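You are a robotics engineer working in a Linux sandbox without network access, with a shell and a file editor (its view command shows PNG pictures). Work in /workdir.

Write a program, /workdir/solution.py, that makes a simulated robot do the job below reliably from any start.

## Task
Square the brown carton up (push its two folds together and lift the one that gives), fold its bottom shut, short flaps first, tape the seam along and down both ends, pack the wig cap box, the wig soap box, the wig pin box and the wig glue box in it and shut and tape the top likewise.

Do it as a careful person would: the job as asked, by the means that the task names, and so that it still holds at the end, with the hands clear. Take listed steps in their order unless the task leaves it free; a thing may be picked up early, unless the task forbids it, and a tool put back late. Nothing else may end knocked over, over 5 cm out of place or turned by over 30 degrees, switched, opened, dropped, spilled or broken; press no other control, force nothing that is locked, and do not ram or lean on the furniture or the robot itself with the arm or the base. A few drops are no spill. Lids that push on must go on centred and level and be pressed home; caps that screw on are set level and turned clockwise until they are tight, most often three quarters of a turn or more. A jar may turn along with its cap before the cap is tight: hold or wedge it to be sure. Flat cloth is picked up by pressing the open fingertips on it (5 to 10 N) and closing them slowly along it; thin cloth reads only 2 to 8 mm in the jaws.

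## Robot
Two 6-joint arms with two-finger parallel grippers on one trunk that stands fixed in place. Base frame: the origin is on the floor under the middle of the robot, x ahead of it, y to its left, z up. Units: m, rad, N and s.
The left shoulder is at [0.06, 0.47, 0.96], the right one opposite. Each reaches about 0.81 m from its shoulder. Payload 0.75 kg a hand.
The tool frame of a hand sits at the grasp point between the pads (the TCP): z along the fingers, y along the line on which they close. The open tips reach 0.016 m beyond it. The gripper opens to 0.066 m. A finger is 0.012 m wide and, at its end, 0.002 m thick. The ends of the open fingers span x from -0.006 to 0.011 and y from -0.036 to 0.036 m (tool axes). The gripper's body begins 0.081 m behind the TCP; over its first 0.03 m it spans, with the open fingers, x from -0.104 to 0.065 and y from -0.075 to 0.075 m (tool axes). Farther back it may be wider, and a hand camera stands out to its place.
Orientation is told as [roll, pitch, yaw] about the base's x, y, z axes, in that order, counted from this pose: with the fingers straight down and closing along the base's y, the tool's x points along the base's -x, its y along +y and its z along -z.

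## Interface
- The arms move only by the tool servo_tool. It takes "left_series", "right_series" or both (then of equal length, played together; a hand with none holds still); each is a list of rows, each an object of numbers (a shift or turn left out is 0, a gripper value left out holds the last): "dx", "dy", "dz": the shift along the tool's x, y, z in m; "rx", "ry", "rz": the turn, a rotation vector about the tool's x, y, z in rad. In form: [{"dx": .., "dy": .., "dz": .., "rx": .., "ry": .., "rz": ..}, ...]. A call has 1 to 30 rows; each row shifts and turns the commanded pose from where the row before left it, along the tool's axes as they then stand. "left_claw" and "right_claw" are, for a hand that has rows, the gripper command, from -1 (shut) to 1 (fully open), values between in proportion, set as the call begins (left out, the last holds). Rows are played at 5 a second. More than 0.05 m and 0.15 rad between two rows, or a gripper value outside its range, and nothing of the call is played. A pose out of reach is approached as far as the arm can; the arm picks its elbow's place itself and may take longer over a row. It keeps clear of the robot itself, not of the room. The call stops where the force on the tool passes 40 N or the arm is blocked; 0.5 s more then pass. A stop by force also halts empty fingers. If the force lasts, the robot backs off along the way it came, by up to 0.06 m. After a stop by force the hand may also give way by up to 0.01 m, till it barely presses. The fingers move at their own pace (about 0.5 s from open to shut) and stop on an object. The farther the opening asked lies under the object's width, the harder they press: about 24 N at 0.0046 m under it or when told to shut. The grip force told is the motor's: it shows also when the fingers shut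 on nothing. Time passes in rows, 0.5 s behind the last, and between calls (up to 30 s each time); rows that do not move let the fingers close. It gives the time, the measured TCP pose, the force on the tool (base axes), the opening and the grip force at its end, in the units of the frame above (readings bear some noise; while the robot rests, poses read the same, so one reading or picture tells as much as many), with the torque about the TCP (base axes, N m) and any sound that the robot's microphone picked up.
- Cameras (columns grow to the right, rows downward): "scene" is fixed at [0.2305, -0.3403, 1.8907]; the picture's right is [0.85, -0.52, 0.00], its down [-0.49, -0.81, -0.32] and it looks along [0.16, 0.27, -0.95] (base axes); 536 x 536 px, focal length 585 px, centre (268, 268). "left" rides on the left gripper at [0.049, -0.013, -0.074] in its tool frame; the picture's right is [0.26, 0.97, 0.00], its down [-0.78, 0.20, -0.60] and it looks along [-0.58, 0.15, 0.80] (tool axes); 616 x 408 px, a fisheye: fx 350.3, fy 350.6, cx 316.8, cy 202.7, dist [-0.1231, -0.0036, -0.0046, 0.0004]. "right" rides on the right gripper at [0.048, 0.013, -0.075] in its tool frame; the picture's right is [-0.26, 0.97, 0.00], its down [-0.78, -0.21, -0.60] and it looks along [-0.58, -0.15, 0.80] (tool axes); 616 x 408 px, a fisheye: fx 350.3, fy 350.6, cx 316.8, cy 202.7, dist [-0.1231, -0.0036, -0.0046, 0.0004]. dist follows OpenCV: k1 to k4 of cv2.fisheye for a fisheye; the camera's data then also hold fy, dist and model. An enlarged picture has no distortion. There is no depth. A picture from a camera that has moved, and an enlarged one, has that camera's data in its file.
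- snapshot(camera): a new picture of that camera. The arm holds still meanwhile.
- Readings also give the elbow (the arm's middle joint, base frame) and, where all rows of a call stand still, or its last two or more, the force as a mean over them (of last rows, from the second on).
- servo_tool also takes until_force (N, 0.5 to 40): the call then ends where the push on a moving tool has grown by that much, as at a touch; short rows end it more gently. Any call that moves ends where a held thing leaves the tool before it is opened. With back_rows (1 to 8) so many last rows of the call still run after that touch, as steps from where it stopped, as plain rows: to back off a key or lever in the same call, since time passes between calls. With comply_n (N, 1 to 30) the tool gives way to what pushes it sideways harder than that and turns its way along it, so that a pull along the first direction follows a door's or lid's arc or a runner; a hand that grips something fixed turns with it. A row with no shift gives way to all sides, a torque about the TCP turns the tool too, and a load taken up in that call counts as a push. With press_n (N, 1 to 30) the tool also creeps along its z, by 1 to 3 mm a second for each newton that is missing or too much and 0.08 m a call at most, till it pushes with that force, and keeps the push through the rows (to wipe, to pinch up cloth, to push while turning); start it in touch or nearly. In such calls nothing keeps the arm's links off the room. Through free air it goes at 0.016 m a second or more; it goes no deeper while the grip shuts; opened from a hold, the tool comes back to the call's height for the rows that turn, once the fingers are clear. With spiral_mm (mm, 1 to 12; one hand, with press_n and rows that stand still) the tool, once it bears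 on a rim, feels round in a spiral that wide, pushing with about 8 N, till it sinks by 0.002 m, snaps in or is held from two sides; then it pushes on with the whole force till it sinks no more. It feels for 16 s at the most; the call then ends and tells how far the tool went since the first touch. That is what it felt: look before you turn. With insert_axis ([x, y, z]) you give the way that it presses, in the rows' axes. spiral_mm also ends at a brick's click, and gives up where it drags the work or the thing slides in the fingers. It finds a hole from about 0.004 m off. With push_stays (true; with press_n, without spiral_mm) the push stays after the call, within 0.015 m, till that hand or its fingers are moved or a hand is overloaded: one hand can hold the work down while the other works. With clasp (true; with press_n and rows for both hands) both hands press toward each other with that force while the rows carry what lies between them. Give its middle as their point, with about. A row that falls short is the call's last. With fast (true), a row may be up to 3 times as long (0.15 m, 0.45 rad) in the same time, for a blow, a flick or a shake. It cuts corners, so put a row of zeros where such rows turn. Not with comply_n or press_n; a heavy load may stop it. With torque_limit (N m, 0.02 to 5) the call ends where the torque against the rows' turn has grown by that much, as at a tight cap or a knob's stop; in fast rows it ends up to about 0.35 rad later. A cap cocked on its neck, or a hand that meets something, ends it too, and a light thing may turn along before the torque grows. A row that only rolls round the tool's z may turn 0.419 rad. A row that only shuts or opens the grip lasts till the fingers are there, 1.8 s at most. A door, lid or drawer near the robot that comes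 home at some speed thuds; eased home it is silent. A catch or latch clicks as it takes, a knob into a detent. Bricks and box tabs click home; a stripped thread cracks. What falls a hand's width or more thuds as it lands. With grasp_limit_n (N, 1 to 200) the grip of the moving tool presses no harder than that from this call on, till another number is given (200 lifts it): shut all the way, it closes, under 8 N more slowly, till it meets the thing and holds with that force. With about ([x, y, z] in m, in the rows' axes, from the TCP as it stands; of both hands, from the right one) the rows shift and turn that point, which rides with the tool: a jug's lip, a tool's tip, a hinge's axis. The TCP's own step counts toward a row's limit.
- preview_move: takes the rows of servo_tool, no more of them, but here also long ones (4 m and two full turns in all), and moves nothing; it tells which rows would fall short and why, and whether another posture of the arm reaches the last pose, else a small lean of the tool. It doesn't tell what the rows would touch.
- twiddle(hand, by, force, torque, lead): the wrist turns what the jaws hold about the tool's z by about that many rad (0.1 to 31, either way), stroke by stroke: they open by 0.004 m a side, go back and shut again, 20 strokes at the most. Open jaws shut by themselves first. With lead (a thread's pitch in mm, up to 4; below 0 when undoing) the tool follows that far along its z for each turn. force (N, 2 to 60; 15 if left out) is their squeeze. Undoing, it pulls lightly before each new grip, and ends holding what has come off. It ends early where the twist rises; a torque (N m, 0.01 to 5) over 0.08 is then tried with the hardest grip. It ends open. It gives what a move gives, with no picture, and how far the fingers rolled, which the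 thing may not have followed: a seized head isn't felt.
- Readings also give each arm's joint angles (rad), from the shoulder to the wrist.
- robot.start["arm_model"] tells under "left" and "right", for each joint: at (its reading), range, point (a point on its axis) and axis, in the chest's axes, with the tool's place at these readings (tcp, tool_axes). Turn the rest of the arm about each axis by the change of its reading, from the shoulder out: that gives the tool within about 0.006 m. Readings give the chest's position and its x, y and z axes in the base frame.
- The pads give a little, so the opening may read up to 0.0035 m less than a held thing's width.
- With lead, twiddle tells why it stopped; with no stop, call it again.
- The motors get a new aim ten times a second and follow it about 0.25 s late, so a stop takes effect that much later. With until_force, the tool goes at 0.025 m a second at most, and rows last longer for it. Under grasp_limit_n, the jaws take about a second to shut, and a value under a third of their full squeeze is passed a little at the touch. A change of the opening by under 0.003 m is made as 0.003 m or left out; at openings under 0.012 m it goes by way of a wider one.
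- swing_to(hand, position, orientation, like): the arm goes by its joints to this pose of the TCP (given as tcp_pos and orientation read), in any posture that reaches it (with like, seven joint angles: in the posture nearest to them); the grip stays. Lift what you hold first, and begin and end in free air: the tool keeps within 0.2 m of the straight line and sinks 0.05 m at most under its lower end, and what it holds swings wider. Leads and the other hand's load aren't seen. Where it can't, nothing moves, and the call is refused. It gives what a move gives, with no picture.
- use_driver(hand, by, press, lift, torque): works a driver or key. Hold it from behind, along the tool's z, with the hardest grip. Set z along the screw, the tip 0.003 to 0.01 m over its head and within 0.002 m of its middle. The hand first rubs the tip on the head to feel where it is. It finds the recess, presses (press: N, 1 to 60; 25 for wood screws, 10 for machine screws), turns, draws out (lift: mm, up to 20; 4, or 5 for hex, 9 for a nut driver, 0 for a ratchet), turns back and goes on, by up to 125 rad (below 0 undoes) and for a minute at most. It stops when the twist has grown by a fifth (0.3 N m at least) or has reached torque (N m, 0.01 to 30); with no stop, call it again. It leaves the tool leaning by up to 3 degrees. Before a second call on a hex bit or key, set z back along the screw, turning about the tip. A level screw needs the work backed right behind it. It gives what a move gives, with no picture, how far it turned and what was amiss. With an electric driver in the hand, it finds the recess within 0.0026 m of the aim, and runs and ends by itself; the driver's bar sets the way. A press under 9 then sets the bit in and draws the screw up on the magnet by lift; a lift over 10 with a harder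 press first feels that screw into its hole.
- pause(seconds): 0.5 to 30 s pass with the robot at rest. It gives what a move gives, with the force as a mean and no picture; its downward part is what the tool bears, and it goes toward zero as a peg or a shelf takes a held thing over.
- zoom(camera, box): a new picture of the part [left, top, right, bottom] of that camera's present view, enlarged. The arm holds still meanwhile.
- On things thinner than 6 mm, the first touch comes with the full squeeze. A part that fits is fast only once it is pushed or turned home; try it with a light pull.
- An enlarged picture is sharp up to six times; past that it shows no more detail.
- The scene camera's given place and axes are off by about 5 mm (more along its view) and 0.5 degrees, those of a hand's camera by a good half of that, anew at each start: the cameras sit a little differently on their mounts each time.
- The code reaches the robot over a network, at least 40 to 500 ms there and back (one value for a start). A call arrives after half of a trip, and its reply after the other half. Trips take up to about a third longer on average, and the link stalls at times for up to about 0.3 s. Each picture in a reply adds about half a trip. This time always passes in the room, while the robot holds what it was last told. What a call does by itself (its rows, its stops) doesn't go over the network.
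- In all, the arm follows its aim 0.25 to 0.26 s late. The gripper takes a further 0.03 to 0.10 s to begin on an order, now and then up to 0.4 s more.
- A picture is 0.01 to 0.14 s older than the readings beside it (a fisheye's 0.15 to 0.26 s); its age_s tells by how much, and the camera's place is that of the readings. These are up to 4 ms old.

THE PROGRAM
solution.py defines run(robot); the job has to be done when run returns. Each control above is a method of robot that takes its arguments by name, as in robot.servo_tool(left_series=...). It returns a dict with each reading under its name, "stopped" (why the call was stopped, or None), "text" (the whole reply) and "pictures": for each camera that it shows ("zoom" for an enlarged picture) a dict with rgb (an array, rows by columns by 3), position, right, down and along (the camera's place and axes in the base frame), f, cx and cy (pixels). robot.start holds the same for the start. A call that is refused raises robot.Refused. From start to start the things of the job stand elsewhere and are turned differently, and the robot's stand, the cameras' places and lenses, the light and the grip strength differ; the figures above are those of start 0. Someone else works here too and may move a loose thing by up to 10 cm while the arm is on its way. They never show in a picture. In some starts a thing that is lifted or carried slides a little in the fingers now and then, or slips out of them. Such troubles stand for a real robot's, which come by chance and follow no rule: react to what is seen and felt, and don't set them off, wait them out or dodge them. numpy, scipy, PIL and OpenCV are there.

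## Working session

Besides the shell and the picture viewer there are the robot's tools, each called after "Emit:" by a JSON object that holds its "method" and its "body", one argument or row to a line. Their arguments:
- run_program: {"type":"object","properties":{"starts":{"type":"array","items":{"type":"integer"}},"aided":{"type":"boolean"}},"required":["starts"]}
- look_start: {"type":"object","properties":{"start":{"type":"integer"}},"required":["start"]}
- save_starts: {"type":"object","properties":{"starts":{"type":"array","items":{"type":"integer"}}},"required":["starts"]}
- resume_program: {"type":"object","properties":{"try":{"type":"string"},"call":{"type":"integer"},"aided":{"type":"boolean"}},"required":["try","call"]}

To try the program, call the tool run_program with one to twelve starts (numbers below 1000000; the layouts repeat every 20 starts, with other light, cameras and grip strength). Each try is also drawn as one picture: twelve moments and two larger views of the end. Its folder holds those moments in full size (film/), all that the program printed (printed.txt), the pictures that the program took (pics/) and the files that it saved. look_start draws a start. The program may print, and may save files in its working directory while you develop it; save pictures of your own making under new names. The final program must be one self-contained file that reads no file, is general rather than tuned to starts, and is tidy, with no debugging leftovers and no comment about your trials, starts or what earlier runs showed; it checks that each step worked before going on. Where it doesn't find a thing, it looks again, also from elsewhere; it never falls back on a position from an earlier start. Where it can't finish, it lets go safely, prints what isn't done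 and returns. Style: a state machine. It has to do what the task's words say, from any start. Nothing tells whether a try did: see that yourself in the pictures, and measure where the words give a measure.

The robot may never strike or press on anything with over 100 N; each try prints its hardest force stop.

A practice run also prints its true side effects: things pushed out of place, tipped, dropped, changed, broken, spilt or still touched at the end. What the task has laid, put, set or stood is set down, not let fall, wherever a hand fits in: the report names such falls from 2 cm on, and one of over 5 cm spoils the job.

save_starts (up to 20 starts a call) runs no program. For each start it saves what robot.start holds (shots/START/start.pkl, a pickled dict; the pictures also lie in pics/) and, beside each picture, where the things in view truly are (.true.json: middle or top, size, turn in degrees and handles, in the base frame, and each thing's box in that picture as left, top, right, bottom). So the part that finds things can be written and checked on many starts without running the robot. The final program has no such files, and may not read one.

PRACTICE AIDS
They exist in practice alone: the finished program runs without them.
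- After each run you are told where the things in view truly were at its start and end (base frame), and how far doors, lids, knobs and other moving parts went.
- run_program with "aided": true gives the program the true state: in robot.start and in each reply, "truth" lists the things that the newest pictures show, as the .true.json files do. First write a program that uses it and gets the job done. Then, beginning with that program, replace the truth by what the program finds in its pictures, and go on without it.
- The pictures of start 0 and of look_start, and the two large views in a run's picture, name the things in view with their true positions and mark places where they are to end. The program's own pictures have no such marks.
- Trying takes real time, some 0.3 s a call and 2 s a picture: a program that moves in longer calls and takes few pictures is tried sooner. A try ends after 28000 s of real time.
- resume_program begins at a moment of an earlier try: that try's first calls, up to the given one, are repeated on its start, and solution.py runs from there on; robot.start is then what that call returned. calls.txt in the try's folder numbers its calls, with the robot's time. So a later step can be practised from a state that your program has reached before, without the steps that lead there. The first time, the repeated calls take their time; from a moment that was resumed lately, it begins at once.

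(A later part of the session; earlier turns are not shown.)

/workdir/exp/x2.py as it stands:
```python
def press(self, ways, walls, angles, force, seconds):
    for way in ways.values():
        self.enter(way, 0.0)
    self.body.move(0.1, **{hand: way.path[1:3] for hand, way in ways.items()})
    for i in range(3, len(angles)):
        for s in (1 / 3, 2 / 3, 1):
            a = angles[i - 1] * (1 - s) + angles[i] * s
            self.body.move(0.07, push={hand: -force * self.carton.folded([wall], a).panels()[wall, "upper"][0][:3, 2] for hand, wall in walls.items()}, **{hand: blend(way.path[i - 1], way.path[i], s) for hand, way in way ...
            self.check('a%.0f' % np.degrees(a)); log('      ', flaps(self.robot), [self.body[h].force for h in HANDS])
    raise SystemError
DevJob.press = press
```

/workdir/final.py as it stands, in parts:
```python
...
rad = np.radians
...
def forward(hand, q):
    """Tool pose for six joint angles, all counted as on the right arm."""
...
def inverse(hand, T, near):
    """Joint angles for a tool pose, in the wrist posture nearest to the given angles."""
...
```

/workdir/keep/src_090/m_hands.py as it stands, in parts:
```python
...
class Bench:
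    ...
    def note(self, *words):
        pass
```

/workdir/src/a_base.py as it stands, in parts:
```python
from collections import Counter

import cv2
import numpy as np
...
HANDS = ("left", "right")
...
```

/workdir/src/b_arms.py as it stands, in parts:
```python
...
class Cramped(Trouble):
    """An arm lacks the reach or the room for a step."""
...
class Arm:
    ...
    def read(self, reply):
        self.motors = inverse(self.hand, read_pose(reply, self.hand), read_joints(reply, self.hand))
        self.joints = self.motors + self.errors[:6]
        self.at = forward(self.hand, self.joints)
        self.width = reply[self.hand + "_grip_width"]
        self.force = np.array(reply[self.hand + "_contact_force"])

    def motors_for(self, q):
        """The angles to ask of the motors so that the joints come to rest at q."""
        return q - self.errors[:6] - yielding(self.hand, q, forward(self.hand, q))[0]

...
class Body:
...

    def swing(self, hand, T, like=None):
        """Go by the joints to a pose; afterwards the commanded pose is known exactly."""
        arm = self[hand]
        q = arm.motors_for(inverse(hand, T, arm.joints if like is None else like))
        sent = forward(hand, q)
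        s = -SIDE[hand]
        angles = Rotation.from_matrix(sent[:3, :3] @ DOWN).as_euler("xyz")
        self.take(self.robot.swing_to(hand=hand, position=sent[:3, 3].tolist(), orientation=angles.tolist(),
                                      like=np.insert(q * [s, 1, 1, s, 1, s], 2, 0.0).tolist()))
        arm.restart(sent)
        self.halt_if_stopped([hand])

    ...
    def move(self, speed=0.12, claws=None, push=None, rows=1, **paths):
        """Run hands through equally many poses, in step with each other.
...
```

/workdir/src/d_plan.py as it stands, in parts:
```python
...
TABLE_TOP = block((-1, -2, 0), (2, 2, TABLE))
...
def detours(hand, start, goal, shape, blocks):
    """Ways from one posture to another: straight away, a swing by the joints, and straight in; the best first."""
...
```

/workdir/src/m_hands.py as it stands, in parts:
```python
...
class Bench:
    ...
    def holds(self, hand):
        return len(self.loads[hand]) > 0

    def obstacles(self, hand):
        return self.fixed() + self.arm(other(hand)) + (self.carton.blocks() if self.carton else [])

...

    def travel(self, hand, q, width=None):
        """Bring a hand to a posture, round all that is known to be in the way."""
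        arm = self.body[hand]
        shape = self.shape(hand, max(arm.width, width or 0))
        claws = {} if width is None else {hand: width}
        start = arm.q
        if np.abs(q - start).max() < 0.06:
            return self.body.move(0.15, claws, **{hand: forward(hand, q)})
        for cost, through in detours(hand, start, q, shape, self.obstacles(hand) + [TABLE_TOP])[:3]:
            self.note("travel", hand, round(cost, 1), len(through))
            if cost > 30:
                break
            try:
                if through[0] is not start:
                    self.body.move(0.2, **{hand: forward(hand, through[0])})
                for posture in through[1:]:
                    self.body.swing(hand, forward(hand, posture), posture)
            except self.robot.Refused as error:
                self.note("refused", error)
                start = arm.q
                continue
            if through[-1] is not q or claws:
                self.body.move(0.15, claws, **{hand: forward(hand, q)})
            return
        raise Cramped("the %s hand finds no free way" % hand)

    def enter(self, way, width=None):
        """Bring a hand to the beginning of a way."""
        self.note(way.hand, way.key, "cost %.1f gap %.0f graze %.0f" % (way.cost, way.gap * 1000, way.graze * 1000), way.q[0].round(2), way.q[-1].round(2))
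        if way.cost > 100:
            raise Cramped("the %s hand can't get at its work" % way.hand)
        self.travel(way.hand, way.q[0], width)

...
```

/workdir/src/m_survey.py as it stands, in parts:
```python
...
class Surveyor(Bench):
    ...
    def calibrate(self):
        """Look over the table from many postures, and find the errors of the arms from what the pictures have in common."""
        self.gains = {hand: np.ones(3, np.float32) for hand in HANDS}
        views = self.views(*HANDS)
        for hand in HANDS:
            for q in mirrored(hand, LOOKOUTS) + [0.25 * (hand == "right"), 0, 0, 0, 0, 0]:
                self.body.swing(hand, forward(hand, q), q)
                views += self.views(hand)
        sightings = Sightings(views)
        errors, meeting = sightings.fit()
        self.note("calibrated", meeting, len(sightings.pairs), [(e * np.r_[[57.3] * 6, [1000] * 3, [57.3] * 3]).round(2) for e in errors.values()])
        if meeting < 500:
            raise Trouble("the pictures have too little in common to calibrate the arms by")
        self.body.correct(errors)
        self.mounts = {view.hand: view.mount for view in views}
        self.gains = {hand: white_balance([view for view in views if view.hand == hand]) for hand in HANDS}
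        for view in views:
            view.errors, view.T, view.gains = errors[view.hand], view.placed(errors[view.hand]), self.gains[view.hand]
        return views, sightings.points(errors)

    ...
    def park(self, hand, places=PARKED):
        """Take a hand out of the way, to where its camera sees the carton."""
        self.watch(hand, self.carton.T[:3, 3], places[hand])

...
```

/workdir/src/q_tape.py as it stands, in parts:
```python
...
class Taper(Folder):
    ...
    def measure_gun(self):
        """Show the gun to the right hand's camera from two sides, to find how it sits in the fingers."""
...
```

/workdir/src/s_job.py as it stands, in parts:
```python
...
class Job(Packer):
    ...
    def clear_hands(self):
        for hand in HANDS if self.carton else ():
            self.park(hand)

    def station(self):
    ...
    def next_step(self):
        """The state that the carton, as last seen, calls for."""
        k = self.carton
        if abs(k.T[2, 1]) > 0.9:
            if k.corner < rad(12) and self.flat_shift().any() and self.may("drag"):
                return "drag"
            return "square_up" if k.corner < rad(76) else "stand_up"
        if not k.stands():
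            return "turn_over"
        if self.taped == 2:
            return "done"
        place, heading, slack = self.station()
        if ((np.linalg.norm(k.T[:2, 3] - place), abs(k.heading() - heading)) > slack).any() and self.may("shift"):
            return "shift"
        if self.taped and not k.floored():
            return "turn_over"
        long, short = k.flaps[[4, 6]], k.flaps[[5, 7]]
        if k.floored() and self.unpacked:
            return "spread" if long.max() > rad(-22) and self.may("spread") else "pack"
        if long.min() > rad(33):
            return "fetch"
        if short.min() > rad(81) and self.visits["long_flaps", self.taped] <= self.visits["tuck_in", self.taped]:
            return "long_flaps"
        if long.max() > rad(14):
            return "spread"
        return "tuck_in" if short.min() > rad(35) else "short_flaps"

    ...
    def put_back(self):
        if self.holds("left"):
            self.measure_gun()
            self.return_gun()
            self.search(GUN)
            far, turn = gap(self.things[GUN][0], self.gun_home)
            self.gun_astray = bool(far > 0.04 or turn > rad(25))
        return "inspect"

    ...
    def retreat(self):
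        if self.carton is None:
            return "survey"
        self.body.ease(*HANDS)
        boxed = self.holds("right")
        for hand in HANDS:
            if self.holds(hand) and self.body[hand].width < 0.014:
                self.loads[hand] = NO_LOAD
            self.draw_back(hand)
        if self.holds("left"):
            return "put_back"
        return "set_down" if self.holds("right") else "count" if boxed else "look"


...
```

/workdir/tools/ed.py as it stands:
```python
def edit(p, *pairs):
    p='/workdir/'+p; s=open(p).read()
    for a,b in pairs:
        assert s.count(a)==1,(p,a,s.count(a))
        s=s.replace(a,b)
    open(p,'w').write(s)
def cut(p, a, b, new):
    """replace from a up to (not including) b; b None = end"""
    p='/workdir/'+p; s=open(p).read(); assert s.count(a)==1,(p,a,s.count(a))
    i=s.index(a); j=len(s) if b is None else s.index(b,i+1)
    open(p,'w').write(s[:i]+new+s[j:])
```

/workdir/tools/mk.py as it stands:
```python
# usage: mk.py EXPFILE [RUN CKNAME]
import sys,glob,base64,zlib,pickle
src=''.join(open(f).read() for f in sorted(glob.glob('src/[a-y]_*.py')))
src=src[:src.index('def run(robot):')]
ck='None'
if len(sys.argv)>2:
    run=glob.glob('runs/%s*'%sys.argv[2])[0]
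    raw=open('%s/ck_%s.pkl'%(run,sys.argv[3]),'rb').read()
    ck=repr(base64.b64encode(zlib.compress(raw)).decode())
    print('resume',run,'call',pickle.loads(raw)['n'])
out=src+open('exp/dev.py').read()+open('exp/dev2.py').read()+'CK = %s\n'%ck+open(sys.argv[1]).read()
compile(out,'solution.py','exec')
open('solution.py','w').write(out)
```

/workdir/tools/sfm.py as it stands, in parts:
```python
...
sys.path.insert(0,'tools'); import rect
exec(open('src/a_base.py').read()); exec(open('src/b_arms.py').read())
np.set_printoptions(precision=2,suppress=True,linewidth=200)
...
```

```bash
cd /workdir; cat > /tmp/e1.py <<'EOF'
exec(open('/workdir/tools/ed.py').read())
edit('src/s_job.py',
 ('if short.min() > rad(81) and self.visits["long_flaps", self.taped] <= self.visits["tuck_in", self.taped]:',
  'if long.max() > rad(43) or short.min() > rad(83) and self.visits["long_flaps", self.taped] <= self.visits["tuck_in", self.taped]:'))
edit('src/m_hands.py', ("if way.cost > 100:", "if way.cost > 40:"))
EOF
python3 /tmp/e1.py; grep -h -o "cost [0-9.]* gap [-0-9]*" runs/09[56]_*/log.txt | awk '$2>12' | sort -k2 -n | uniq -c | tail -20
echo "STOP=lambda j,state: j.troubles>0" > exp/x2.py; ls runs/096_start9/ck_2*; python3 tools/mk.py exp/x2.py 096_start9 217
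```

```text
      1 cost 17.0 gap 4
      1 cost 17.5 gap -9
      1 cost 18.7 gap -10
      1 cost 82.2 gap -43
      1 cost 156.1 gap 48
      3 cost 178.2 gap -74
      1 cost 301.7 gap -24
runs/096_start9/ck_208.pkl
runs/096_start9/ck_214.pkl
runs/096_start9/ck_217.pkl
runs/096_start9/ck_222.pkl
runs/096_start9/ck_225.pkl
runs/096_start9/ck_230.pkl
runs/096_start9/ck_233.pkl
runs/096_start9/ck_238.pkl
runs/096_start9/ck_241.pkl
runs/096_start9/ck_246.pkl
runs/096_start9/ck_249.pkl
runs/096_start9/ck_254.pkl
resume runs/096_start9 call 217
```

Emit:
{"method": "resume_program", "body": {
  "try": "096_start9",
  "call": 217,
  "aided": true
}}

```text
start 9: the program ran to its end; ended at 424 s after 0 calls; force stops 0; side effects: pc gun is still touched; picture: runs/097_start9/film.png
truly, at the start (base frame, m): brown carton middle [0.4, 0.165, 0.742], turned -90.0 degrees; wig cap box middle [0.278, -0.202, 0.761], turned -97.0 degrees; brown carton inside top [0.355, 0.165, 0.818], turned -90.0 degrees; wig soap box middle [0.364, -0.209, 0.76], turned -95.0 degrees; wig pin box middle [0.446, -0.216, 0.758], turned -94.0 degrees; wig glue box middle [0.517, -0.222, 0.759], turned -92.0 degrees; brown carton left bottom flap middle [0.315, 0.2, 0.748], turned to 0.0 degrees (shut 90.0, open 0.0); brown carton front bottom flap middle [0.311, 0.165, 0.742], turned to 0.0 degrees (shut 90.0, open 0.0); brown carton left wall middle [0.4, 0.2, 0.748], turned to 2.0 degrees (shut 90.0, open 0.0); brown carton back bottom flap middle [0.311, 0.015, 0.751], turned to 0.0 degrees (shut 90.0, open 0.0); order tray middle [0.398, -0.212, 0.745], turned -95.0 degrees; brown carton back wall middle [0.4, 0.015, 0.751], turned to 178.0 degrees (shut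 90.0, open 0.0); brown carton left top flap middle [0.485, 0.2, 0.748], turned to 0.0 degrees (shut 90.0, open 0.0); brown carton front top flap middle [0.489, 0.165, 0.742], turned to 0.0 degrees (shut 90.0, open 0.0); brown carton back top flap middle [0.489, 0.015, 0.751], turned to 0.0 degrees (shut 90.0, open 0.0); red tape gun middle [0.401, 0.418, 0.773], turned -4.0 degrees
truly, at the end (base frame, m): brown carton middle [0.342, 0.177, 0.866], turned -144.0 degrees; wig cap box middle [0.278, -0.202, 0.761], turned -97.0 degrees; brown carton inside top [0.387, 0.115, 0.911], turned -144.0 degrees; wig soap box middle [0.364, -0.209, 0.76], turned -95.0 degrees; wig pin box middle [0.446, -0.216, 0.758], turned -94.0 degrees; wig glue box middle [0.517, -0.222, 0.759], turned -92.0 degrees; red tape gun middle [0.426, 0.19, 1.193], turned -117.0 degrees; brown carton front bottom flap middle [0.364, 0.146, 0.917], turned to 90.5 degrees (shut 90.0, open 0.0); brown carton left bottom flap middle [0.447, 0.159, 0.911], turned to 92.9 degrees (shut 90.0, open 0.0); brown carton back bottom flap middle [0.41, 0.084, 0.917], turned to 90.4 degrees (shut 90.0, open 0.0); brown carton right bottom flap middle [0.327, 0.072, 0.911], turned to 92.7 degrees (shut 90.0, open 0.0); brown carton back wall middle [0.432, 0.053, 0.866], turned to 90.3 degrees (shut 90.0, open 0.0); brown carton left wall middle [0.477, 0.181, 0.866], turned to 89.7 degrees (shut 90.0, open 0.0); brown carton right wall middle [0.297, 0.049, 0.866], turned to 89.7 degrees (shut 90.0, open 0.0)
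truly, parts that move: brown carton left bottom flap turns from 90 (shut) to 0 (open) degrees: 0 at the start, 0 to 148.1 on the way, 92.9 at the end; brown carton front bottom flap turns from 90 (shut) to 0 (open) degrees: 0 at the start, -0.1 to 90.6 on the way, 90.5 at the end; brown carton left wall turns from 90 (shut) to 0 (open) degrees: 2 at the start, 2 to 135 on the way, 89.7 at the end; brown carton back bottom flap turns from 90 (shut) to 0 (open) degrees: 0 at the start, -6 to 90.4 on the way, 90.4 at the end; brown carton back wall turns from 90 (shut) to 0 (open) degrees: 178 at the start, 45 to 178 on the way, 90.3 at the end; brown carton left top flap turns from 90 (shut) to 0 (open) degrees: 0 at the start, 0 to 0 on the way, 0 at the end; brown carton front top flap turns from 90 (shut) to 0 (open) degrees: 0 at the start, 0 to 6.3 on the way, 1.4 at the end; brown carton back top flap turns from 90 (shut) to 0 (open) degrees: 0 at the start, -3.5 to 2.1 on the way, 0.5 at the end
END put_back 0 4
```

```bash
cd /workdir; grep -B3 -E "cost (156.1|178.2|301.7|17.0) " runs/09[56]_*/log.txt | cut -c1-170 | head -30; echo "STOP=lambda j,state: j.troubles>1" > exp/x2.py; python3 tools/mk.py exp/x2.py 096_start9 217
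```

```text
runs/095_start6/log.txt-    travel right 0.5 2
runs/095_start6/log.txt-  SEEN 371,143,818 az93 ez 10,0,0 co87 fl 0,0,0,0 q0.08 198,198,198,198 | true 371,142,819 az92 ez 10,0,0 co86 fl 1,0,1,0
runs/095_start6/log.txt-STATE stand_up [132 t292]
runs/095_start6/log.txt:    right (np.float64(0.6632251157578453), 4, np.float64(-0.7853981633974483), -1, -0.04) cost 17.0 gap 4 graze inf [ 1.37  0.36  1.99 -2.2   0.47
--
runs/096_start1/log.txt-STATE shift [564 t1123]
runs/096_start1/log.txt-    left (50, 60, 180) cost 0.5 gap 35 graze 14 [-0.24  0.7   1.49 -0.61  1.37 -0.82] [-0.22  0.59  1.7  -0.78  1.13 -0.96]
runs/096_start1/log.txt-    travel left 1.4 2
runs/096_start1/log.txt:    right (40, 60, 0) cost 178.2 gap -74 graze 15 [ 1.55  0.75  1.5   1.84 -0.55 -1.38] [ 0.91  0.47  2.08 -0.67 -0.34  0.47]
--
runs/096_start1/log.txt-STATE shift [576 t1159]
runs/096_start1/log.txt-    left (50, 60, 180) cost 0.7 gap 34 graze 14 [-0.24  0.7   1.49 -0.61  1.38 -0.81] [-0.22  0.59  1.7  -0.78  1.13 -0.96]
runs/096_start1/log.txt-    travel left 1.4 2
runs/096_start1/log.txt:    right (40, 60, 0) cost 178.2 gap -74 graze 15 [ 1.56  0.76  1.48  1.86 -0.56 -1.38] [ 0.91  0.47  2.08 -0.67 -0.34  0.47]
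--
runs/096_start1/log.txt-STATE shift [588 t1178]
runs/096_start1/log.txt-    left (40, 60, 0) cost 0.3 gap 31 graze 15 [-0.19  0.78  1.45 -0.72  1.5   2.39] [-0.16  0.67  1.67 -0.91  1.24  2.31]
runs/096_start1/log.txt-    travel left 1.7 2
runs/096_start1/log.txt:    right (40, 60, 0) cost 178.2 gap -74 graze 15 [ 1.56  0.76  1.49  1.85 -0.55 -1.38] [ 0.91  0.47  2.08 -0.67 -0.34  0.47]
--
runs/096_start1/log.txt-  HELD -43,-22,8 130,-1 q0.90
runs/096_start1/log.txt-[630 t1244] held L m -1,-2,-7 F -15,2,2 w21.7 R m 0,0,1 F 3,-14,-5 w65.9 | gun pinch -43,-15,6 pivot 129 play -0.9 roller -22,5,77 lean -2 axis -1
runs/096_start1/log.txt-STATE tape [630 t1244]
runs/096_start1/log.txt:    left 0 cost 301.7 gap -24 graze inf [-0.43  0.57  0.85 -0.7   1.64  1.42] [-2.98 -0.65  3.02  1.1   1.45 -1.21]
--
runs/096_start1/log.txt-  SEEN 304,197,795 az-21 ez 0,0,10 co92 fl 1,91,53,86 q0.10 218 | true 305,197,793 az-20 ez 0,0,10 co89 fl 52,88,53,88
runs/096_start1/log.txt-    tape [0. 0. 0.]
runs/096_start1/log.txt-STATE spread [665 t1290]
runs/096_start1/log.txt:    right (25, 0, 270) cost 156.1 gap 48 graze inf [ 1.22  1.05  0.16 -0.    1.46  0.01] [ 1.22  0.48  1.26 -0.01  0.97  0.01]
resume runs/096_start9 call 217
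```

Emit:
{"method": "resume_program", "body": {
  "try": "096_start9",
  "call": 217,
  "aided": true
}}

```text
start 9: the program ran to its end; ended at 429 s after 6 calls; force stops 0; side effects: pc gun is still touched; picture: runs/098_start9/film.png
truly, at the start (base frame, m): brown carton middle [0.4, 0.165, 0.742], turned -90.0 degrees; wig cap box middle [0.278, -0.202, 0.761], turned -97.0 degrees; brown carton inside top [0.355, 0.165, 0.818], turned -90.0 degrees; wig soap box middle [0.364, -0.209, 0.76], turned -95.0 degrees; wig pin box middle [0.446, -0.216, 0.758], turned -94.0 degrees; wig glue box middle [0.517, -0.222, 0.759], turned -92.0 degrees; brown carton left bottom flap middle [0.315, 0.2, 0.748], turned to 0.0 degrees (shut 90.0, open 0.0); brown carton front bottom flap middle [0.311, 0.165, 0.742], turned to 0.0 degrees (shut 90.0, open 0.0); brown carton left wall middle [0.4, 0.2, 0.748], turned to 2.0 degrees (shut 90.0, open 0.0); brown carton back bottom flap middle [0.311, 0.015, 0.751], turned to 0.0 degrees (shut 90.0, open 0.0); order tray middle [0.398, -0.212, 0.745], turned -95.0 degrees; brown carton back wall middle [0.4, 0.015, 0.751], turned to 178.0 degrees (shut 90.0, open 0.0); brown carton left top flap middle [0.485, 0.2, 0.748], turned to 0.0 degrees (shut 90.0, open 0.0); brown carton front top flap middle [0.489, 0.165, 0.742], turned to 0.0 degrees (shut 90.0, open 0.0); brown carton back top flap middle [0.489, 0.015, 0.751], turned to 0.0 degrees (shut 90.0, open 0.0); red tape gun middle [0.401, 0.418, 0.773], turned -4.0 degrees
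truly, at the end (base frame, m): brown carton middle [0.342, 0.177, 0.866], turned -144.0 degrees; wig cap box middle [0.278, -0.202, 0.761], turned -97.0 degrees; brown carton inside top [0.387, 0.115, 0.911], turned -144.0 degrees; wig soap box middle [0.364, -0.209, 0.76], turned -95.0 degrees; wig pin box middle [0.446, -0.216, 0.758], turned -94.0 degrees; wig glue box middle [0.517, -0.222, 0.759], turned -92.0 degrees; red tape gun middle [0.446, 0.165, 1.14], turned -101.0 degrees; brown carton left bottom flap middle [0.447, 0.159, 0.911], turned to 92.9 degrees (shut 90.0, open 0.0); brown carton back bottom flap middle [0.41, 0.084, 0.917], turned to 90.4 degrees (shut 90.0, open 0.0); brown carton front bottom flap middle [0.364, 0.146, 0.917], turned to 90.5 degrees (shut 90.0, open 0.0); brown carton right bottom flap middle [0.327, 0.072, 0.911], turned to 92.7 degrees (shut 90.0, open 0.0); brown carton left wall middle [0.477, 0.181, 0.866], turned to 89.7 degrees (shut 90.0, open 0.0); brown carton back wall middle [0.432, 0.053, 0.866], turned to 90.3 degrees (shut 90.0, open 0.0); brown carton right wall middle [0.297, 0.049, 0.866], turned to 89.7 degrees (shut 90.0, open 0.0); brown carton left top flap middle [0.477, 0.181, 0.782], turned to 0.0 degrees (shut 90.0, open 0.0); brown carton back top flap middle [0.432, 0.053, 0.778], turned to 0.5 degrees (shut 90.0, open 0.0)
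truly, parts that move: brown carton left bottom flap turns from 90 (shut) to 0 (open) degrees: 0 at the start, 0 to 92.9 on the way, 92.9 at the end; brown carton front bottom flap turns from 90 (shut) to 0 (open) degrees: 0 at the start, 0 to 90.5 on the way, 90.5 at the end; brown carton left wall turns from 90 (shut) to 0 (open) degrees: 2 at the start, 2 to 89.7 on the way, 89.7 at the end; brown carton back bottom flap turns from 90 (shut) to 0 (open) degrees: 0 at the start, 0 to 90.4 on the way, 90.4 at the end; brown carton back wall turns from 90 (shut) to 0 (open) degrees: 178 at the start, 90.3 to 178 on the way, 90.3 at the end; brown carton left top flap turns from 90 (shut) to 0 (open) degrees: 0 at the start, 0 to 0 on the way, 0 at the end; brown carton front top flap turns from 90 (shut) to 0 (open) degrees: 0 at the start, 0 to 1.4 on the way, 1.4 at the end; brown carton back top flap turns from 90 (shut) to 0 (open) degrees: 0 at the start, 0 to 0.5 on the way, 0.5 at the end
END retreat 0 4
```

```bash
cd /workdir; cat runs/098_start9/log.txt | cut -c1-600
```

```text
STATE put_back [217 t424]
    left 0 cost 0.0 gap 248 graze inf [-0.63  0.08  1.2  -0.22  1.16  0.32] [-0.63  0.08  1.2  -0.22  1.16  0.32]
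    travel left 0.5 2
    right (0, 0) cost 0.1 gap 119 graze inf [0.62 0.36 1.05 1.13 1.24 0.12] [0.62 0.36 1.05 1.13 1.24 0.12]
    travel right 0.5 2
    right (1, 140) cost 1.0 gap 132 graze inf [0.52 0.62 1.12 1.83 1.08 1.97] [0.52 0.62 1.12 1.83 1.08 1.97]
    travel right 0.5 2
    refused it found no way there; nothing moved
    TROUBLE the right hand finds no free way
GIVE UP retreat the right hand finds no free way
END retreat taped 0 ['wig cap box', 'wig soap box', 'wig pin box', 'wig glue box'] t428
```

```bash
cd /workdir; grep -n "swing(" src/*.py tools/*.py | cut -c1-140; cat > /tmp/e1.py <<'EOF'
exec(open('/workdir/tools/ed.py').read())
edit('src/b_arms.py',
 ('''    def swing(self, hand, T, like=None):
        """Go by the joints to a pose; afterwards the commanded pose is known exactly."""
        arm = self[hand]
        q = arm.motors_for(inverse(hand, T, arm.joints if like is None else like))
''','''    def swing(self, hand, posture):
        """Go by the joints to a posture; afterwards the commanded pose is known exactly."""
        arm = self[hand]
        q = arm.motors_for(posture)
'''))
edit('src/m_survey.py', ("self.body.swing(hand, forward(hand, q), q)", "self.body.swing(hand, q)"))
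cut('src/m_hands.py', "    def travel(self", "    def enter(self", '''    def sweep(self, hand, q):
        """Turn a hand's joints evenly to a posture: by a swing or, where the robot finds none, in rows."""
        try:
            self.body.swing(hand, q)
        except self.robot.Refused:
            self.note("refused")
            self.body.move(0.2, **{hand: [forward(hand, between) for between in np.linspace(self.body[hand].q, q, 13)[1:]]})

    def travel(self, hand, q, width=None):
        """Bring a hand to a posture, round all that is known to be in the way."""
        arm = self.body[hand]
        shape = self.shape(hand, max(arm.width, width or 0))
        claws = {} if width is None else {hand: width}
        if np.abs(q - arm.q).max() < 0.06:
            return self.body.move(0.15, claws, **{hand: forward(hand, q)})
        for cost, through in detours(hand, arm.q, q, shape, self.obstacles(hand) + [TABLE_TOP])[:3]:
            self.note("travel", hand, round(cost, 1), len(through))
            if cost > 30:
                break
            try:
                if through[0] is not arm.q:
                    self.body.move(0.2, **{hand: forward(hand, through[0])})
                for posture in through[1:]:
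                    self.sweep(hand, posture)
            except Cramped:
                continue
            if through[-1] is not q or claws:
                self.body.move(0.15, claws, **{hand: forward(hand, q)})
            return
        raise Cramped("the %s hand finds no free way" % hand)

''')
EOF
python3 /tmp/e1.py; echo "STOP=lambda j,state: j.troubles>1 or state=='turn_over'" > exp/x2.py; python3 tools/mk.py exp/x2.py 096_start9 217
```

```text
src/b_arms.py:112:    def swing(self, hand, T, like=None):
src/m_hands.py:78:                    self.body.swing(hand, forward(hand, posture), posture)
src/m_survey.py:50:                self.body.swing(hand, forward(hand, q), q)
tools/dry.py:12:    def swing(self,hand,T,like=None):
tools/dry.py:44:        for h in HANDS: s.body.swing(h,s.body[h].at)
resume runs/096_start9 call 217
```

Emit:
{"method": "resume_program", "body": {
  "try": "096_start9",
  "call": 217,
  "aided": true
}}

```text
start 9: the program ran to its end; ended at 470 s after 32 calls; force stops 0; side effects: none; picture: runs/099_start9/film.png
truly, at the start (base frame, m): brown carton middle [0.4, 0.165, 0.742], turned -90.0 degrees; wig cap box middle [0.278, -0.202, 0.761], turned -97.0 degrees; brown carton inside top [0.355, 0.165, 0.818], turned -90.0 degrees; wig soap box middle [0.364, -0.209, 0.76], turned -95.0 degrees; wig pin box middle [0.446, -0.216, 0.758], turned -94.0 degrees; wig glue box middle [0.517, -0.222, 0.759], turned -92.0 degrees; brown carton left bottom flap middle [0.315, 0.2, 0.748], turned to 0.0 degrees (shut 90.0, open 0.0); brown carton front bottom flap middle [0.311, 0.165, 0.742], turned to 0.0 degrees (shut 90.0, open 0.0); brown carton left wall middle [0.4, 0.2, 0.748], turned to 2.0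 degrees (shut 90.0, open 0.0); brown carton back bottom flap middle [0.311, 0.015, 0.751], turned to 0.0 degrees (shut 90.0, open 0.0); order tray middle [0.398, -0.212, 0.745], turned -95.0 degrees; brown carton back wall middle [0.4, 0.015, 0.751], turned to 178.0 degrees (shut 90.0, open 0.0); brown carton left top flap middle [0.485, 0.2, 0.748], turned to 0.0 degrees (shut 90.0, open 0.0); brown carton front top flap middle [0.489, 0.165, 0.742], turned to 0.0 degrees (shut 90.0, open 0.0); brown carton back top flap middle [0.489, 0.015, 0.751], turned to 0.0 degrees (shut 90.0, open 0.0); red tape gun middle [0.401, 0.418, 0.773], turned -4.0 degrees
truly, at the end (base frame, m): brown carton middle [0.342, 0.177, 0.866], turned -144.0 degrees; wig cap box middle [0.278, -0.202, 0.761], turned -97.0 degrees; brown carton inside top [0.387, 0.115, 0.911], turned -144.0 degrees; wig soap box middle [0.364, -0.209, 0.76], turned -95.0 degrees; wig pin box middle [0.446, -0.216, 0.758], turned -94.0 degrees; wig glue box middle [0.517, -0.222, 0.759], turned -92.0 degrees; brown carton right bottom flap middle [0.327, 0.072, 0.911], turned to 92.7 degrees (shut 90.0, open 0.0); brown carton right wall middle [0.297, 0.049, 0.866], turned to 89.7 degrees (shut 90.0, open 0.0); brown carton left bottom flap middle [0.447, 0.159, 0.911], turned to 92.9 degrees (shut 90.0, open 0.0); brown carton left wall middle [0.477, 0.181, 0.866], turned to 89.7 degrees (shut 90.0, open 0.0); brown carton front bottom flap middle [0.364, 0.146, 0.917], turned to 90.5 degrees (shut 90.0, open 0.0); brown carton back bottom flap middle [0.41, 0.084, 0.917], turned to 90.4 degrees (shut 90.0, open 0.0); red tape gun middle [0.398, 0.421, 0.773], turned -3.0 degrees; brown carton back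 wall middle [0.432, 0.053, 0.866], turned to 90.3 degrees (shut 90.0, open 0.0); brown carton left top flap middle [0.477, 0.181, 0.782], turned to 0.0 degrees (shut 90.0, open 0.0); brown carton right top flap middle [0.297, 0.049, 0.782], turned to -0.0 degrees (shut 90.0, open 0.0)
truly, parts that move: brown carton left bottom flap turns from 90 (shut) to 0 (open) degrees: 0 at the start, 0 to 92.9 on the way, 92.9 at the end; brown carton front bottom flap turns from 90 (shut) to 0 (open) degrees: 0 at the start, 0 to 90.5 on the way, 90.5 at the end; brown carton left wall turns from 90 (shut) to 0 (open) degrees: 2 at the start, 2 to 89.7 on the way, 89.7 at the end; brown carton back bottom flap turns from 90 (shut) to 0 (open) degrees: 0 at the start, 0 to 90.4 on the way, 90.4 at the end; brown carton back wall turns from 90 (shut) to 0 (open) degrees: 178 at the start, 90.3 to 178 on the way, 90.3 at the end; brown carton left top flap turns from 90 (shut) to 0 (open) degrees: 0 at the start, 0 to 0 on the way, 0 at the end; brown carton front top flap turns from 90 (shut) to 0 (open) degrees: 0 at the start, 0 to 1.4 on the way, 1.4 at the end; brown carton back top flap turns from 90 (shut) to 0 (open) degrees: 0 at the start, 0 to 0.5 on the way, 0.5 at the end
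END turn_over 1 4
```

```bash
cd /workdir; P=1 G=1 S=1 python3 tools/sl.py 099_start9 | cut -c1-200; G=1 python3 tools/sl.py 096_start5 200 | tail -32 | cut -c1-220
```

```text
===== 099_start9 
put_back@217 
  left 0 cost 0.0 gap 248 graze inf travel left 0.5 2 
  right (0, 0) cost 0.1 gap 119 graze inf travel right 0.5 2 
  right (1, 140) cost 1.0 gap 132 graze inf travel right 0.5 2 **refused** HELD -44,-20,18 131,-3 q0.89 
  [226] held L m 1,2,-4 w22.0 | gun pinch -46,-17,19 pivot 130 play -2.7 roller -20,-2,79 lean -3 own -3 2 grip 33.0 
  left 0 cost 0.6 gap 23 graze inf travel left 1.0 3 
  [228] above L m 0,0,0 w21.7 | gun pinch -47,-19,17 pivot 131 play -1.9 roller -264,-163,-113 lean 13 own 21 -0 grip 33.3 
  [229] stands L m 0,1,5 w21.7 | gun pinch -48,-19,17 pivot 131 play -0.4 roller -270,-167,-164 lean 16 own 23 0 grip 33.3 
  [230] open L m 1,0,-1 w25.8 | gun pinch -42,-20,17 pivot 130 play -0.9 roller -269,-165,-165 lean 16 own 23 0 grip 0.1 
  [231] slid L m -1,0,0 w25.8 | gun pinch -97,-21,10 pivot 110 play 0.7 roller -270,-167,-165 lean 15 own 22 0 grip 0.1 
  [232] shut L m -1,0,0 w22.0 | gun pinch -97,-19,11 pivot 109 play 1.3 roller -270,-167,-165 lean 16 own 23 0 grip 19.9 
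  [233] tilted L m 0,2,-3 w21.7 | gun pinch -96,-20,11 pivot 110 play 0.0 roller -259,-168,-158 lean 26 own 10 25 grip 18.7 
  [235] lies L m -2,1,2 w22.0 | gun pinch -90,-19,8 pivot -2 play -0.2 roller -269,-110,-138 lean 93 own -166 88 grip 10.5 
  [237] left L m 0,1,-1 w44.9 | gun pinch -91,-20,83 pivot 0 play 0.3 roller -268,-111,-144 lean 90 own -94 90 grip 0.1 
  left (0, 300) cost 0.3 gap 166 graze inf travel left 0.5 2 
inspect@241 
  left (0, 240) cost 0.4 gap 148 graze inf travel left 0.5 2 
  right (0, 180) cost 0.5 gap 130 graze inf travel right 0.5 2 {389,114,866 az36 co91 90,92,90,89 q0.07} tape [1. 1. 1.] **GIVE UP turn_over None** **END turn_over taped 1 ['wig cap box', 'wig soap bo
===== 096_start5 **TROUBLE a move was stopped: stopped in row 4 (right hand): the held thing left the tool; the commanded pose is** retreat@204 look@207 
fetch@216 
  [227] gripped L m 1,0,-1 w21.8 | gun pinch -96,-15,3 pivot -0 play 0.1 roller -333,-56,-145 lean 90 own 84 90 grip 20.4 
  [228] lifted L m 2,-2,-1 w21.8 | gun pinch -101,-15,9 pivot 107 play -0.1 roller -347,-98,-104 lean 18 own -1 23 grip 20.7 
  [229] hangs L m 0,-1,1 w21.8 | gun pinch -107,-14,9 pivot 132 play -0.3 roller -266,-166,-125 lean -2 own -0 -2 grip 6.9 
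  [231] stands L m -1,0,1 w21.8 | gun pinch -106,-15,9 pivot 132 play -0.2 roller -276,-154,-165 lean 12 own 21 -2 grip 19.1 
  [232] open L m 0,1,-1 w25.8 | gun pinch -105,-17,18 pivot 130 play 0.1 roller -277,-157,-165 lean 14 own 22 -0 grip 0.3 
  [233] slid L m 0,-1,1 w25.8 | gun pinch -47,-17,16 pivot 130 play -0.1 roller -277,-159,-165 lean 13 own 21 -0 grip 0.1 
  [235] lifted L m -1,0,-1 w21.7 | gun pinch -45,-15,16 pivot 130 play 1.1 roller -278,-158,-126 lean 14 own 22 0 grip 33.0 **refused** **TROUBLE the right hand finds no free way** retreat@243 
put_back@246 **refused** **TROUBLE the right hand finds no free way** retreat@252 
put_back@255 **refused** **TROUBLE the right hand finds no free way** retreat@261 
put_back@264 **refused** **TROUBLE the right hand finds no free way** retreat@270 
put_back@273 **refused** **TROUBLE the right hand finds no free way** retreat@279 
put_back@282 **refused** **TROUBLE the right hand finds no free way** retreat@288 
put_back@291 **refused** **TROUBLE the right hand finds no free way** retreat@297 **GIVE UP put_back the right hand finds no free way** **refused** HEARD thud **END put_back taped 0 ['wig cap box', 'wig soap box', 'wig p
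```

```bash
cd /workdir; cat > /tmp/e1.py <<'EOF'
exec(open('/workdir/tools/ed.py').read())
edit('src/a_base.py', ("from collections import Counter\n", "from collections import Counter\nfrom contextlib import suppress\n"))
edit('src/s_job.py',
 ('''        if self.holds("left"):
            self.measure_gun()
''','''        if self.holds("left"):
            with suppress(Trouble):
                self.measure_gun()
'''),
 ('''        for hand in HANDS if self.carton else ():
            self.park(hand)
''','''        for hand in HANDS:
            if self.carton and not self.holds(hand):
                self.park(hand)
'''))
EOF
python3 /tmp/e1.py; cat tools/dry.py; cat tools/dryall.sh
```

```text
# offline dry run of the motion plan: dry.py LAYOUT... ; V=1 for all notes
import sys,glob,pickle,time,os
exec(''.join(open(f).read() for f in sorted(glob.glob('/workdir/src/[a-r]_*.py'))))
np.set_printoptions(precision=3,suppress=True,linewidth=200)
LAY=pickle.load(open('/workdir/tools/layouts.pkl','rb')); V=int(os.environ.get('V',0))
MOUNT={h:pose([0.049,-0.013*SIDE[h],-0.074],Rotation.from_matrix(np.column_stack([[0.26*SIDE[h],0.97,0],[-0.78,0.205*SIDE[h],-0.6],[-0.58,0.15*SIDE[h],0.8]])).as_matrix()) for h in HANDS}
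class Rob:
    class Refused(Exception): pass
    t=0
    def pause(s,seconds): s.t+=seconds+.3
class DryBody(Body):
    def swing(self,hand,T,like=None):
        a=self[hand]; q=inverse(hand,T,a.joints if like is None else like)
        self.robot.t+=1+np.abs(q-a.joints).max()/0.9
        self.J.seen(hand,np.linspace(a.joints,q,12),'swing')
        a.at,a.joints=T,q; a.restart(T)
    def move(self,speed=0.12,claws=None,push=None,rows=1,**paths):
        self.tr={h:[] for h in HANDS}
        Body.move(self,speed,claws,push,rows,**paths)
    def play(self,commands,claws,**o):
        n=len(next(iter(commands.values()))); self.robot.t+=0.2*n+0.8*(1+(n-1)//30)
        for h in commands:
            a=self[h]; a.at,a.joints=a.goal,a.q
            if h in claws: a.width=max(claws[h],self.J.between.get(h,0))
            if TR[h]: self.J.seen(h,np.array(TR[h]),'move'); TR[h].clear()
    def settle(self,*a,**k): self.robot.t+=1.2
    def touch(self,hand,way,most,first=0,**k):
        self.robot.t+=4; return shifted(self[hand].goal,way*0.012)
TR={h:[] for h in HANDS}
_cf=Arm.command_for
def cf(self,T):
    r=_cf(self,T); TR[self.hand].append(self.q); return r
Arm.command_for=cf
def leaflet(a,b):
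    a,b=np.r_[a,TABLE],np.r_[b,TABLE]; u=unit(a-b); n=np.cross(u,Z); up=n*0.5+Z*0.866
    return pose((a+b)/2+0.1485*up,np.column_stack([u,up,np.cross(u,up)])),np.array([.21,.1485,.004])
class Dry(Packer):
    def __init__(s,n):
        s.between={}; L=LAY[n]; r=Rob(); r.start=L['start']; s.robot=r; s.body=DryBody(r); s.body.J=s; s.L=L
        s.things={k:(pose(c,rot(Z,rad(y))),np.array(z)/2) for k,(c,y,z) in L['things'].items()}
        s.things['leaflet']=leaflet(*L['leaf']); s.loads={h:np.zeros((0,4)) for h in HANDS}
        s.carton=Carton(pose(L['c']+[0,-.075,.0035],LYING),rad(1.5)); s.lines=[]; s.low={}; s.maybe=[]; s.fumbled=set()
        s.mounts={h:MOUNT[h] for h in HANDS}
        for h in HANDS: s.body.swing(h,s.body[h].at)
        for h in HANDS: TR[h].clear()
    def seen(s,h,Q,how):
        T=np.array([forward(h,q) for q in Q]); sh=s.shape(h)
        for name,b in list(s.things.items())+[('trunk',TRUNK[0])]:
            if name in TRAYS: continue
            g=gaps(h,Q,T,sh,parts(name,*b)).min(); s.low[h[0]+':'+name]=min(s.low.get(h[0]+':'+name,1),g)
        g=gaps(h,Q[-1:],T[-1:],sh,s.arm(other(h))).min(); s.low['arms']=min(s.low.get('arms',1),g)
        s.low[h[0]+':elbow']=min(s.low.get(h[0]+':elbow',1),(Q[:,2].min()-STRETCHED)/10)
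    def note(s,*w):
        if V: print('     ',*w)
        if w[0]=='travel': s.lines.append(('t'+w[1][0],w[2]))
        elif w[0] in HANDS: s.lines.append((w[0][0].upper(),float(w[2].split()[1]))); s.keys=getattr(s,'keys',[])+[(w[1],w[2].split()[3])]
    def check(s,*a): pass
    gcheck=bcheck=check
    def stays(s,*a): return True
    def grip_handle(s,*a): s.body['left'].width=0.0217
    def views(s,*h): return []
    def step(s,name,*a):
        s.lines=[]; s.low={}; t0=time.process_time(); r0=s.robot.t; err=''
        try: getattr(s,name)(*a)
        except Trouble as e: err='FAIL '+str(e)
        bad=['%s %.0f'%x for x in s.lines if x[1]>(12 if x[0][0]!='t' else 9)]+['%s %.0f'%(k,v*1000) for k,v in s.low.items() if v<0.004 and not (name=='fetch_gun' and 'trunk' in k) and not (name=='pick_box' and 'wig' in k)]
        if V or bad or err: print('  %-13s %3.0fs cpu %.1f'%(name+(a[0][3:7] if name.endswith('_box') else ''),s.robot.t-r0,time.process_time()-t0),'; '.join(bad),err)
        if err: raise Trouble(err)
exec(open('/workdir/tools/seq.py').read())
if __name__=='__main__':
    for n in map(int,sys.argv[1:] or range(20)):
        j=Dry(n); print('layout',n,j.L['c'][:2]); t0=time.process_time()
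        try: sequence(j)
        except Trouble: pass
        print('  total %.0f s, cpu %.0f'%(j.robot.t,time.process_time()-t0))
cd /workdir; (python3 tools/dry.py 0 1 2 3 4 5 6 7 8 9 > /tmp/d1.txt 2>&1 & python3 tools/dry.py 10 11 12 13 14 15 16 17 18 19 > /tmp/d2.txt 2>&1; wait); cat /tmp/d1.txt /tmp/d2.txt | grep -v total | sed 's/ cpu [0-9.]*//; s/  */ /g' | cut -c1-150
```

```bash
cd /workdir; python3 - <<'EOF'
s=open('tools/dry.py').read()
s=s.replace("""    def swing(self,hand,T,like=None):
        a=self[hand]; q=inverse(hand,T,a.joints if like is None else like)""","""    def swing(self,hand,q):
        a=self[hand]; T=forward(hand,q)""").replace("s.body.swing(h,s.body[h].at)","s.body.swing(h,s.body[h].joints)")
open('tools/dry.py','w').write(s)
EOF
cat tools/seq.py; time bash tools/dryall.sh
```

```text
fit_hold=lambda c,t:(np.r_[CHOKED,PIVOT,0],1)
class _V: pass
Dry.views=lambda s,*h:[_V()]; Colours=lambda v:v
Dry.hcheck=Dry.check
def sequence(j):
    j.gun_home=j.things[GUN][0]; tape=j.free_place([0.39,0.105],SEAM); pk=j.free_place([0.39,0.0],rad(3))
    def look(p=PARKED): j.step("park","left",p); j.step("park","right",p)
    def step(*a): j.step(*a); look()
    d=j.flat_shift(); print('  tape',tape,'pack',pk,'drag',d[:2]); look()
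    if d.any(): step('drag_flat')
    step("square",0)
    j.between={h:0.003 for h in HANDS}; step('turn_up',tape); j.between={}
    def shut(deep):
        step('fold',SHORT); step('tuck',8); step('fold',LONG)
        j.gun_home=j.things[GUN][0]; j.step('watch','left',j.gun_home[:3,3],OVERHEAD['left']*1.2)
        j.step('fetch_gun'); j.step('measure_gun'); j.step('lay_tape'); j.step('measure_gun'); j.step('return_gun')
        j.step('watch','left',j.gun_home[:3,3],OVERHEAD['left']*1.2); look(FACING_ENDS)
    shut(157)
    step('tip_over',tape+[0.01,0]); step('tip_over',tape+[0.01,0])
    step('shift_carton',pk,rad(3)); step('spread_flaps')
    for name in BOXES:
        j.step('watch','right',j.things[name][0][:3,3],OVERHEAD['right']); j.between={'right':BOXES[name][1]}
        j.step('pick_box',name); j.step('stow_box',name); j.between={}
        j.step('watch','right',j.carton.T[:3,3],[(0, -0.04, 0.3), (-0.03, -0.07, 0.3), (0, -0.1, 0.28)])
    look(); step('shift_carton',tape,SEAM)
    shut(146)
layout 0 [0.5 0.165]
 tape [0.39 0.105] pack [0.39 0. ] drag [-0.08 -0.033]
 park 9s l:trunk 3 
layout 1 [0.35 0.165]
 tape [0.39 0.105] pack [0.39 0. ] drag [ 0.055 -0.051]
 return_gun 17s l:trunk -15 
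 park 9s l:trunk 3 
 spread_flaps 17s arms -0 
 return_gun 17s l:trunk -15 
layout 2 [0.5 0.065]
 tape [0.399 0.069] pack [0.39 0. ] drag [-0.095 -0.03 ]
 turn_up 19s r:trunk 4 
layout 3 [0.5 0.265]
 tape [0.384 0.129] pack [0.37 0.08] drag [-0.095 0.015]
 park 6s tl 10 
 stow_box pin 13s R 18 
layout 4 [0.45 0.215]
 tape [0.39 0.105] pack [0.39 0. ] drag [-0.045 -0.006]
 park 9s l:trunk 3 
 spread_flaps 17s arms -0 
layout 5 [0.45 0.165]
 tape [0.39 0.105] pack [0.39 0. ] drag [-0.045 -0.033]
 park 9s l:trunk 3 
 spread_flaps 17s arms -0 
layout 6 [0.35 0.265]
 tape [0.389 0.109] pack [0.375 0.06 ] drag [ 0.04 -0.006]
 return_gun 17s l:trunk -7 
 park 9s tl 10; l:trunk 2 
 spread_flaps 15s arms -0 
 return_gun 17s l:trunk -7 
layout 7 [0.45 0.165]
 tape [0.39 0.105] pack [0.39 0. ] drag [-0.035 -0.033]
 park 9s l:trunk 3 
 spread_flaps 17s arms -0 
layout 8 [0.45 0.215]
 tape [0.39 0.105] pack [0.39 0. ] drag [-0.045 -0.003]
 park 9s l:trunk 3 
 spread_flaps 17s arms -0 
layout 9 [0.4 0.165]
 tape [0.39 0.105] pack [0.39 0. ] drag [ 0. -0.]
 park 9s l:trunk 3 
 spread_flaps 17s arms -0 
layout 10 [0.35 0.165]
 tape [0.39 0.105] pack [0.39 0. ] drag [0.055 0.012]
 square 48s l:red tape gun 2 
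 return_gun 17s l:trunk -15 
 park 9s l:trunk 3 
 spread_flaps 17s arms -0 
 return_gun 17s l:trunk -15 
layout 11 [0.5 0.215]
 tape [0.39 0.105] pack [0.39 0. ] drag [-0.08 -0.027]
 park 9s l:trunk 3 
 spread_flaps 17s arms -0 
layout 12 [0.4 0.165]
 tape [0.39 0.105] pack [0.39 0. ] drag [ 0. -0.]
 park 9s l:trunk 3 
 spread_flaps 17s arms -0 
layout 13 [0.35 0.165]
 tape [0.39 0.105] pack [0.39 0. ] drag [ 0.075 -0.033]
 square 47s l:red tape gun 2 
 return_gun 17s l:trunk -15 
 park 9s l:trunk 3 
 spread_flaps 17s arms -0 
 return_gun 17s l:trunk -15 
layout 14 [0.5 0.115]
 tape [0.39 0.105] pack [0.39 0. ] drag [-0.095 0.009]
 park 9s l:trunk 3 
 spread_flaps 17s arms -0 
layout 15 [0.5 0.115]
 tape [0.39 0.105] pack [0.39 0. ] drag [-0.095 -0.033]
 park 9s l:trunk 3 
layout 16 [0.4 0.215]
 tape [0.39 0.105] pack [0.389 0.004] drag [ 0. -0.]
 park 9s l:trunk 3 
 spread_flaps 17s arms -0 
layout 17 [0.35 0.165]
 tape [0.39 0.105] pack [0.39 0. ] drag [ 0.065 -0.054]
 return_gun 17s l:trunk -13 
 park 9s l:trunk 3 
 spread_flaps 17s arms -0 
 return_gun 17s l:trunk -13 
layout 18 [0.5 0.115]
 tape [0.39 0.105] pack [0.39 0. ] drag [-0.095 0.015]
 park 9s l:trunk 3 
layout 19 [0.35 0.165]
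 tape [0.39 0.105] pack [0.39 0. ] drag [ 0.055 -0.021]
 return_gun 17s l:trunk -15 
 park 9s l:trunk 3 
 spread_flaps 17s arms -0 
 return_gun 17s l:trunk -15 
real	2m57.214s
user	5m49.828s
sys	0m0.166s
```

```bash
cd /workdir; python3 tools/mk.py exp/x1.py
```

```text
(no output)
```

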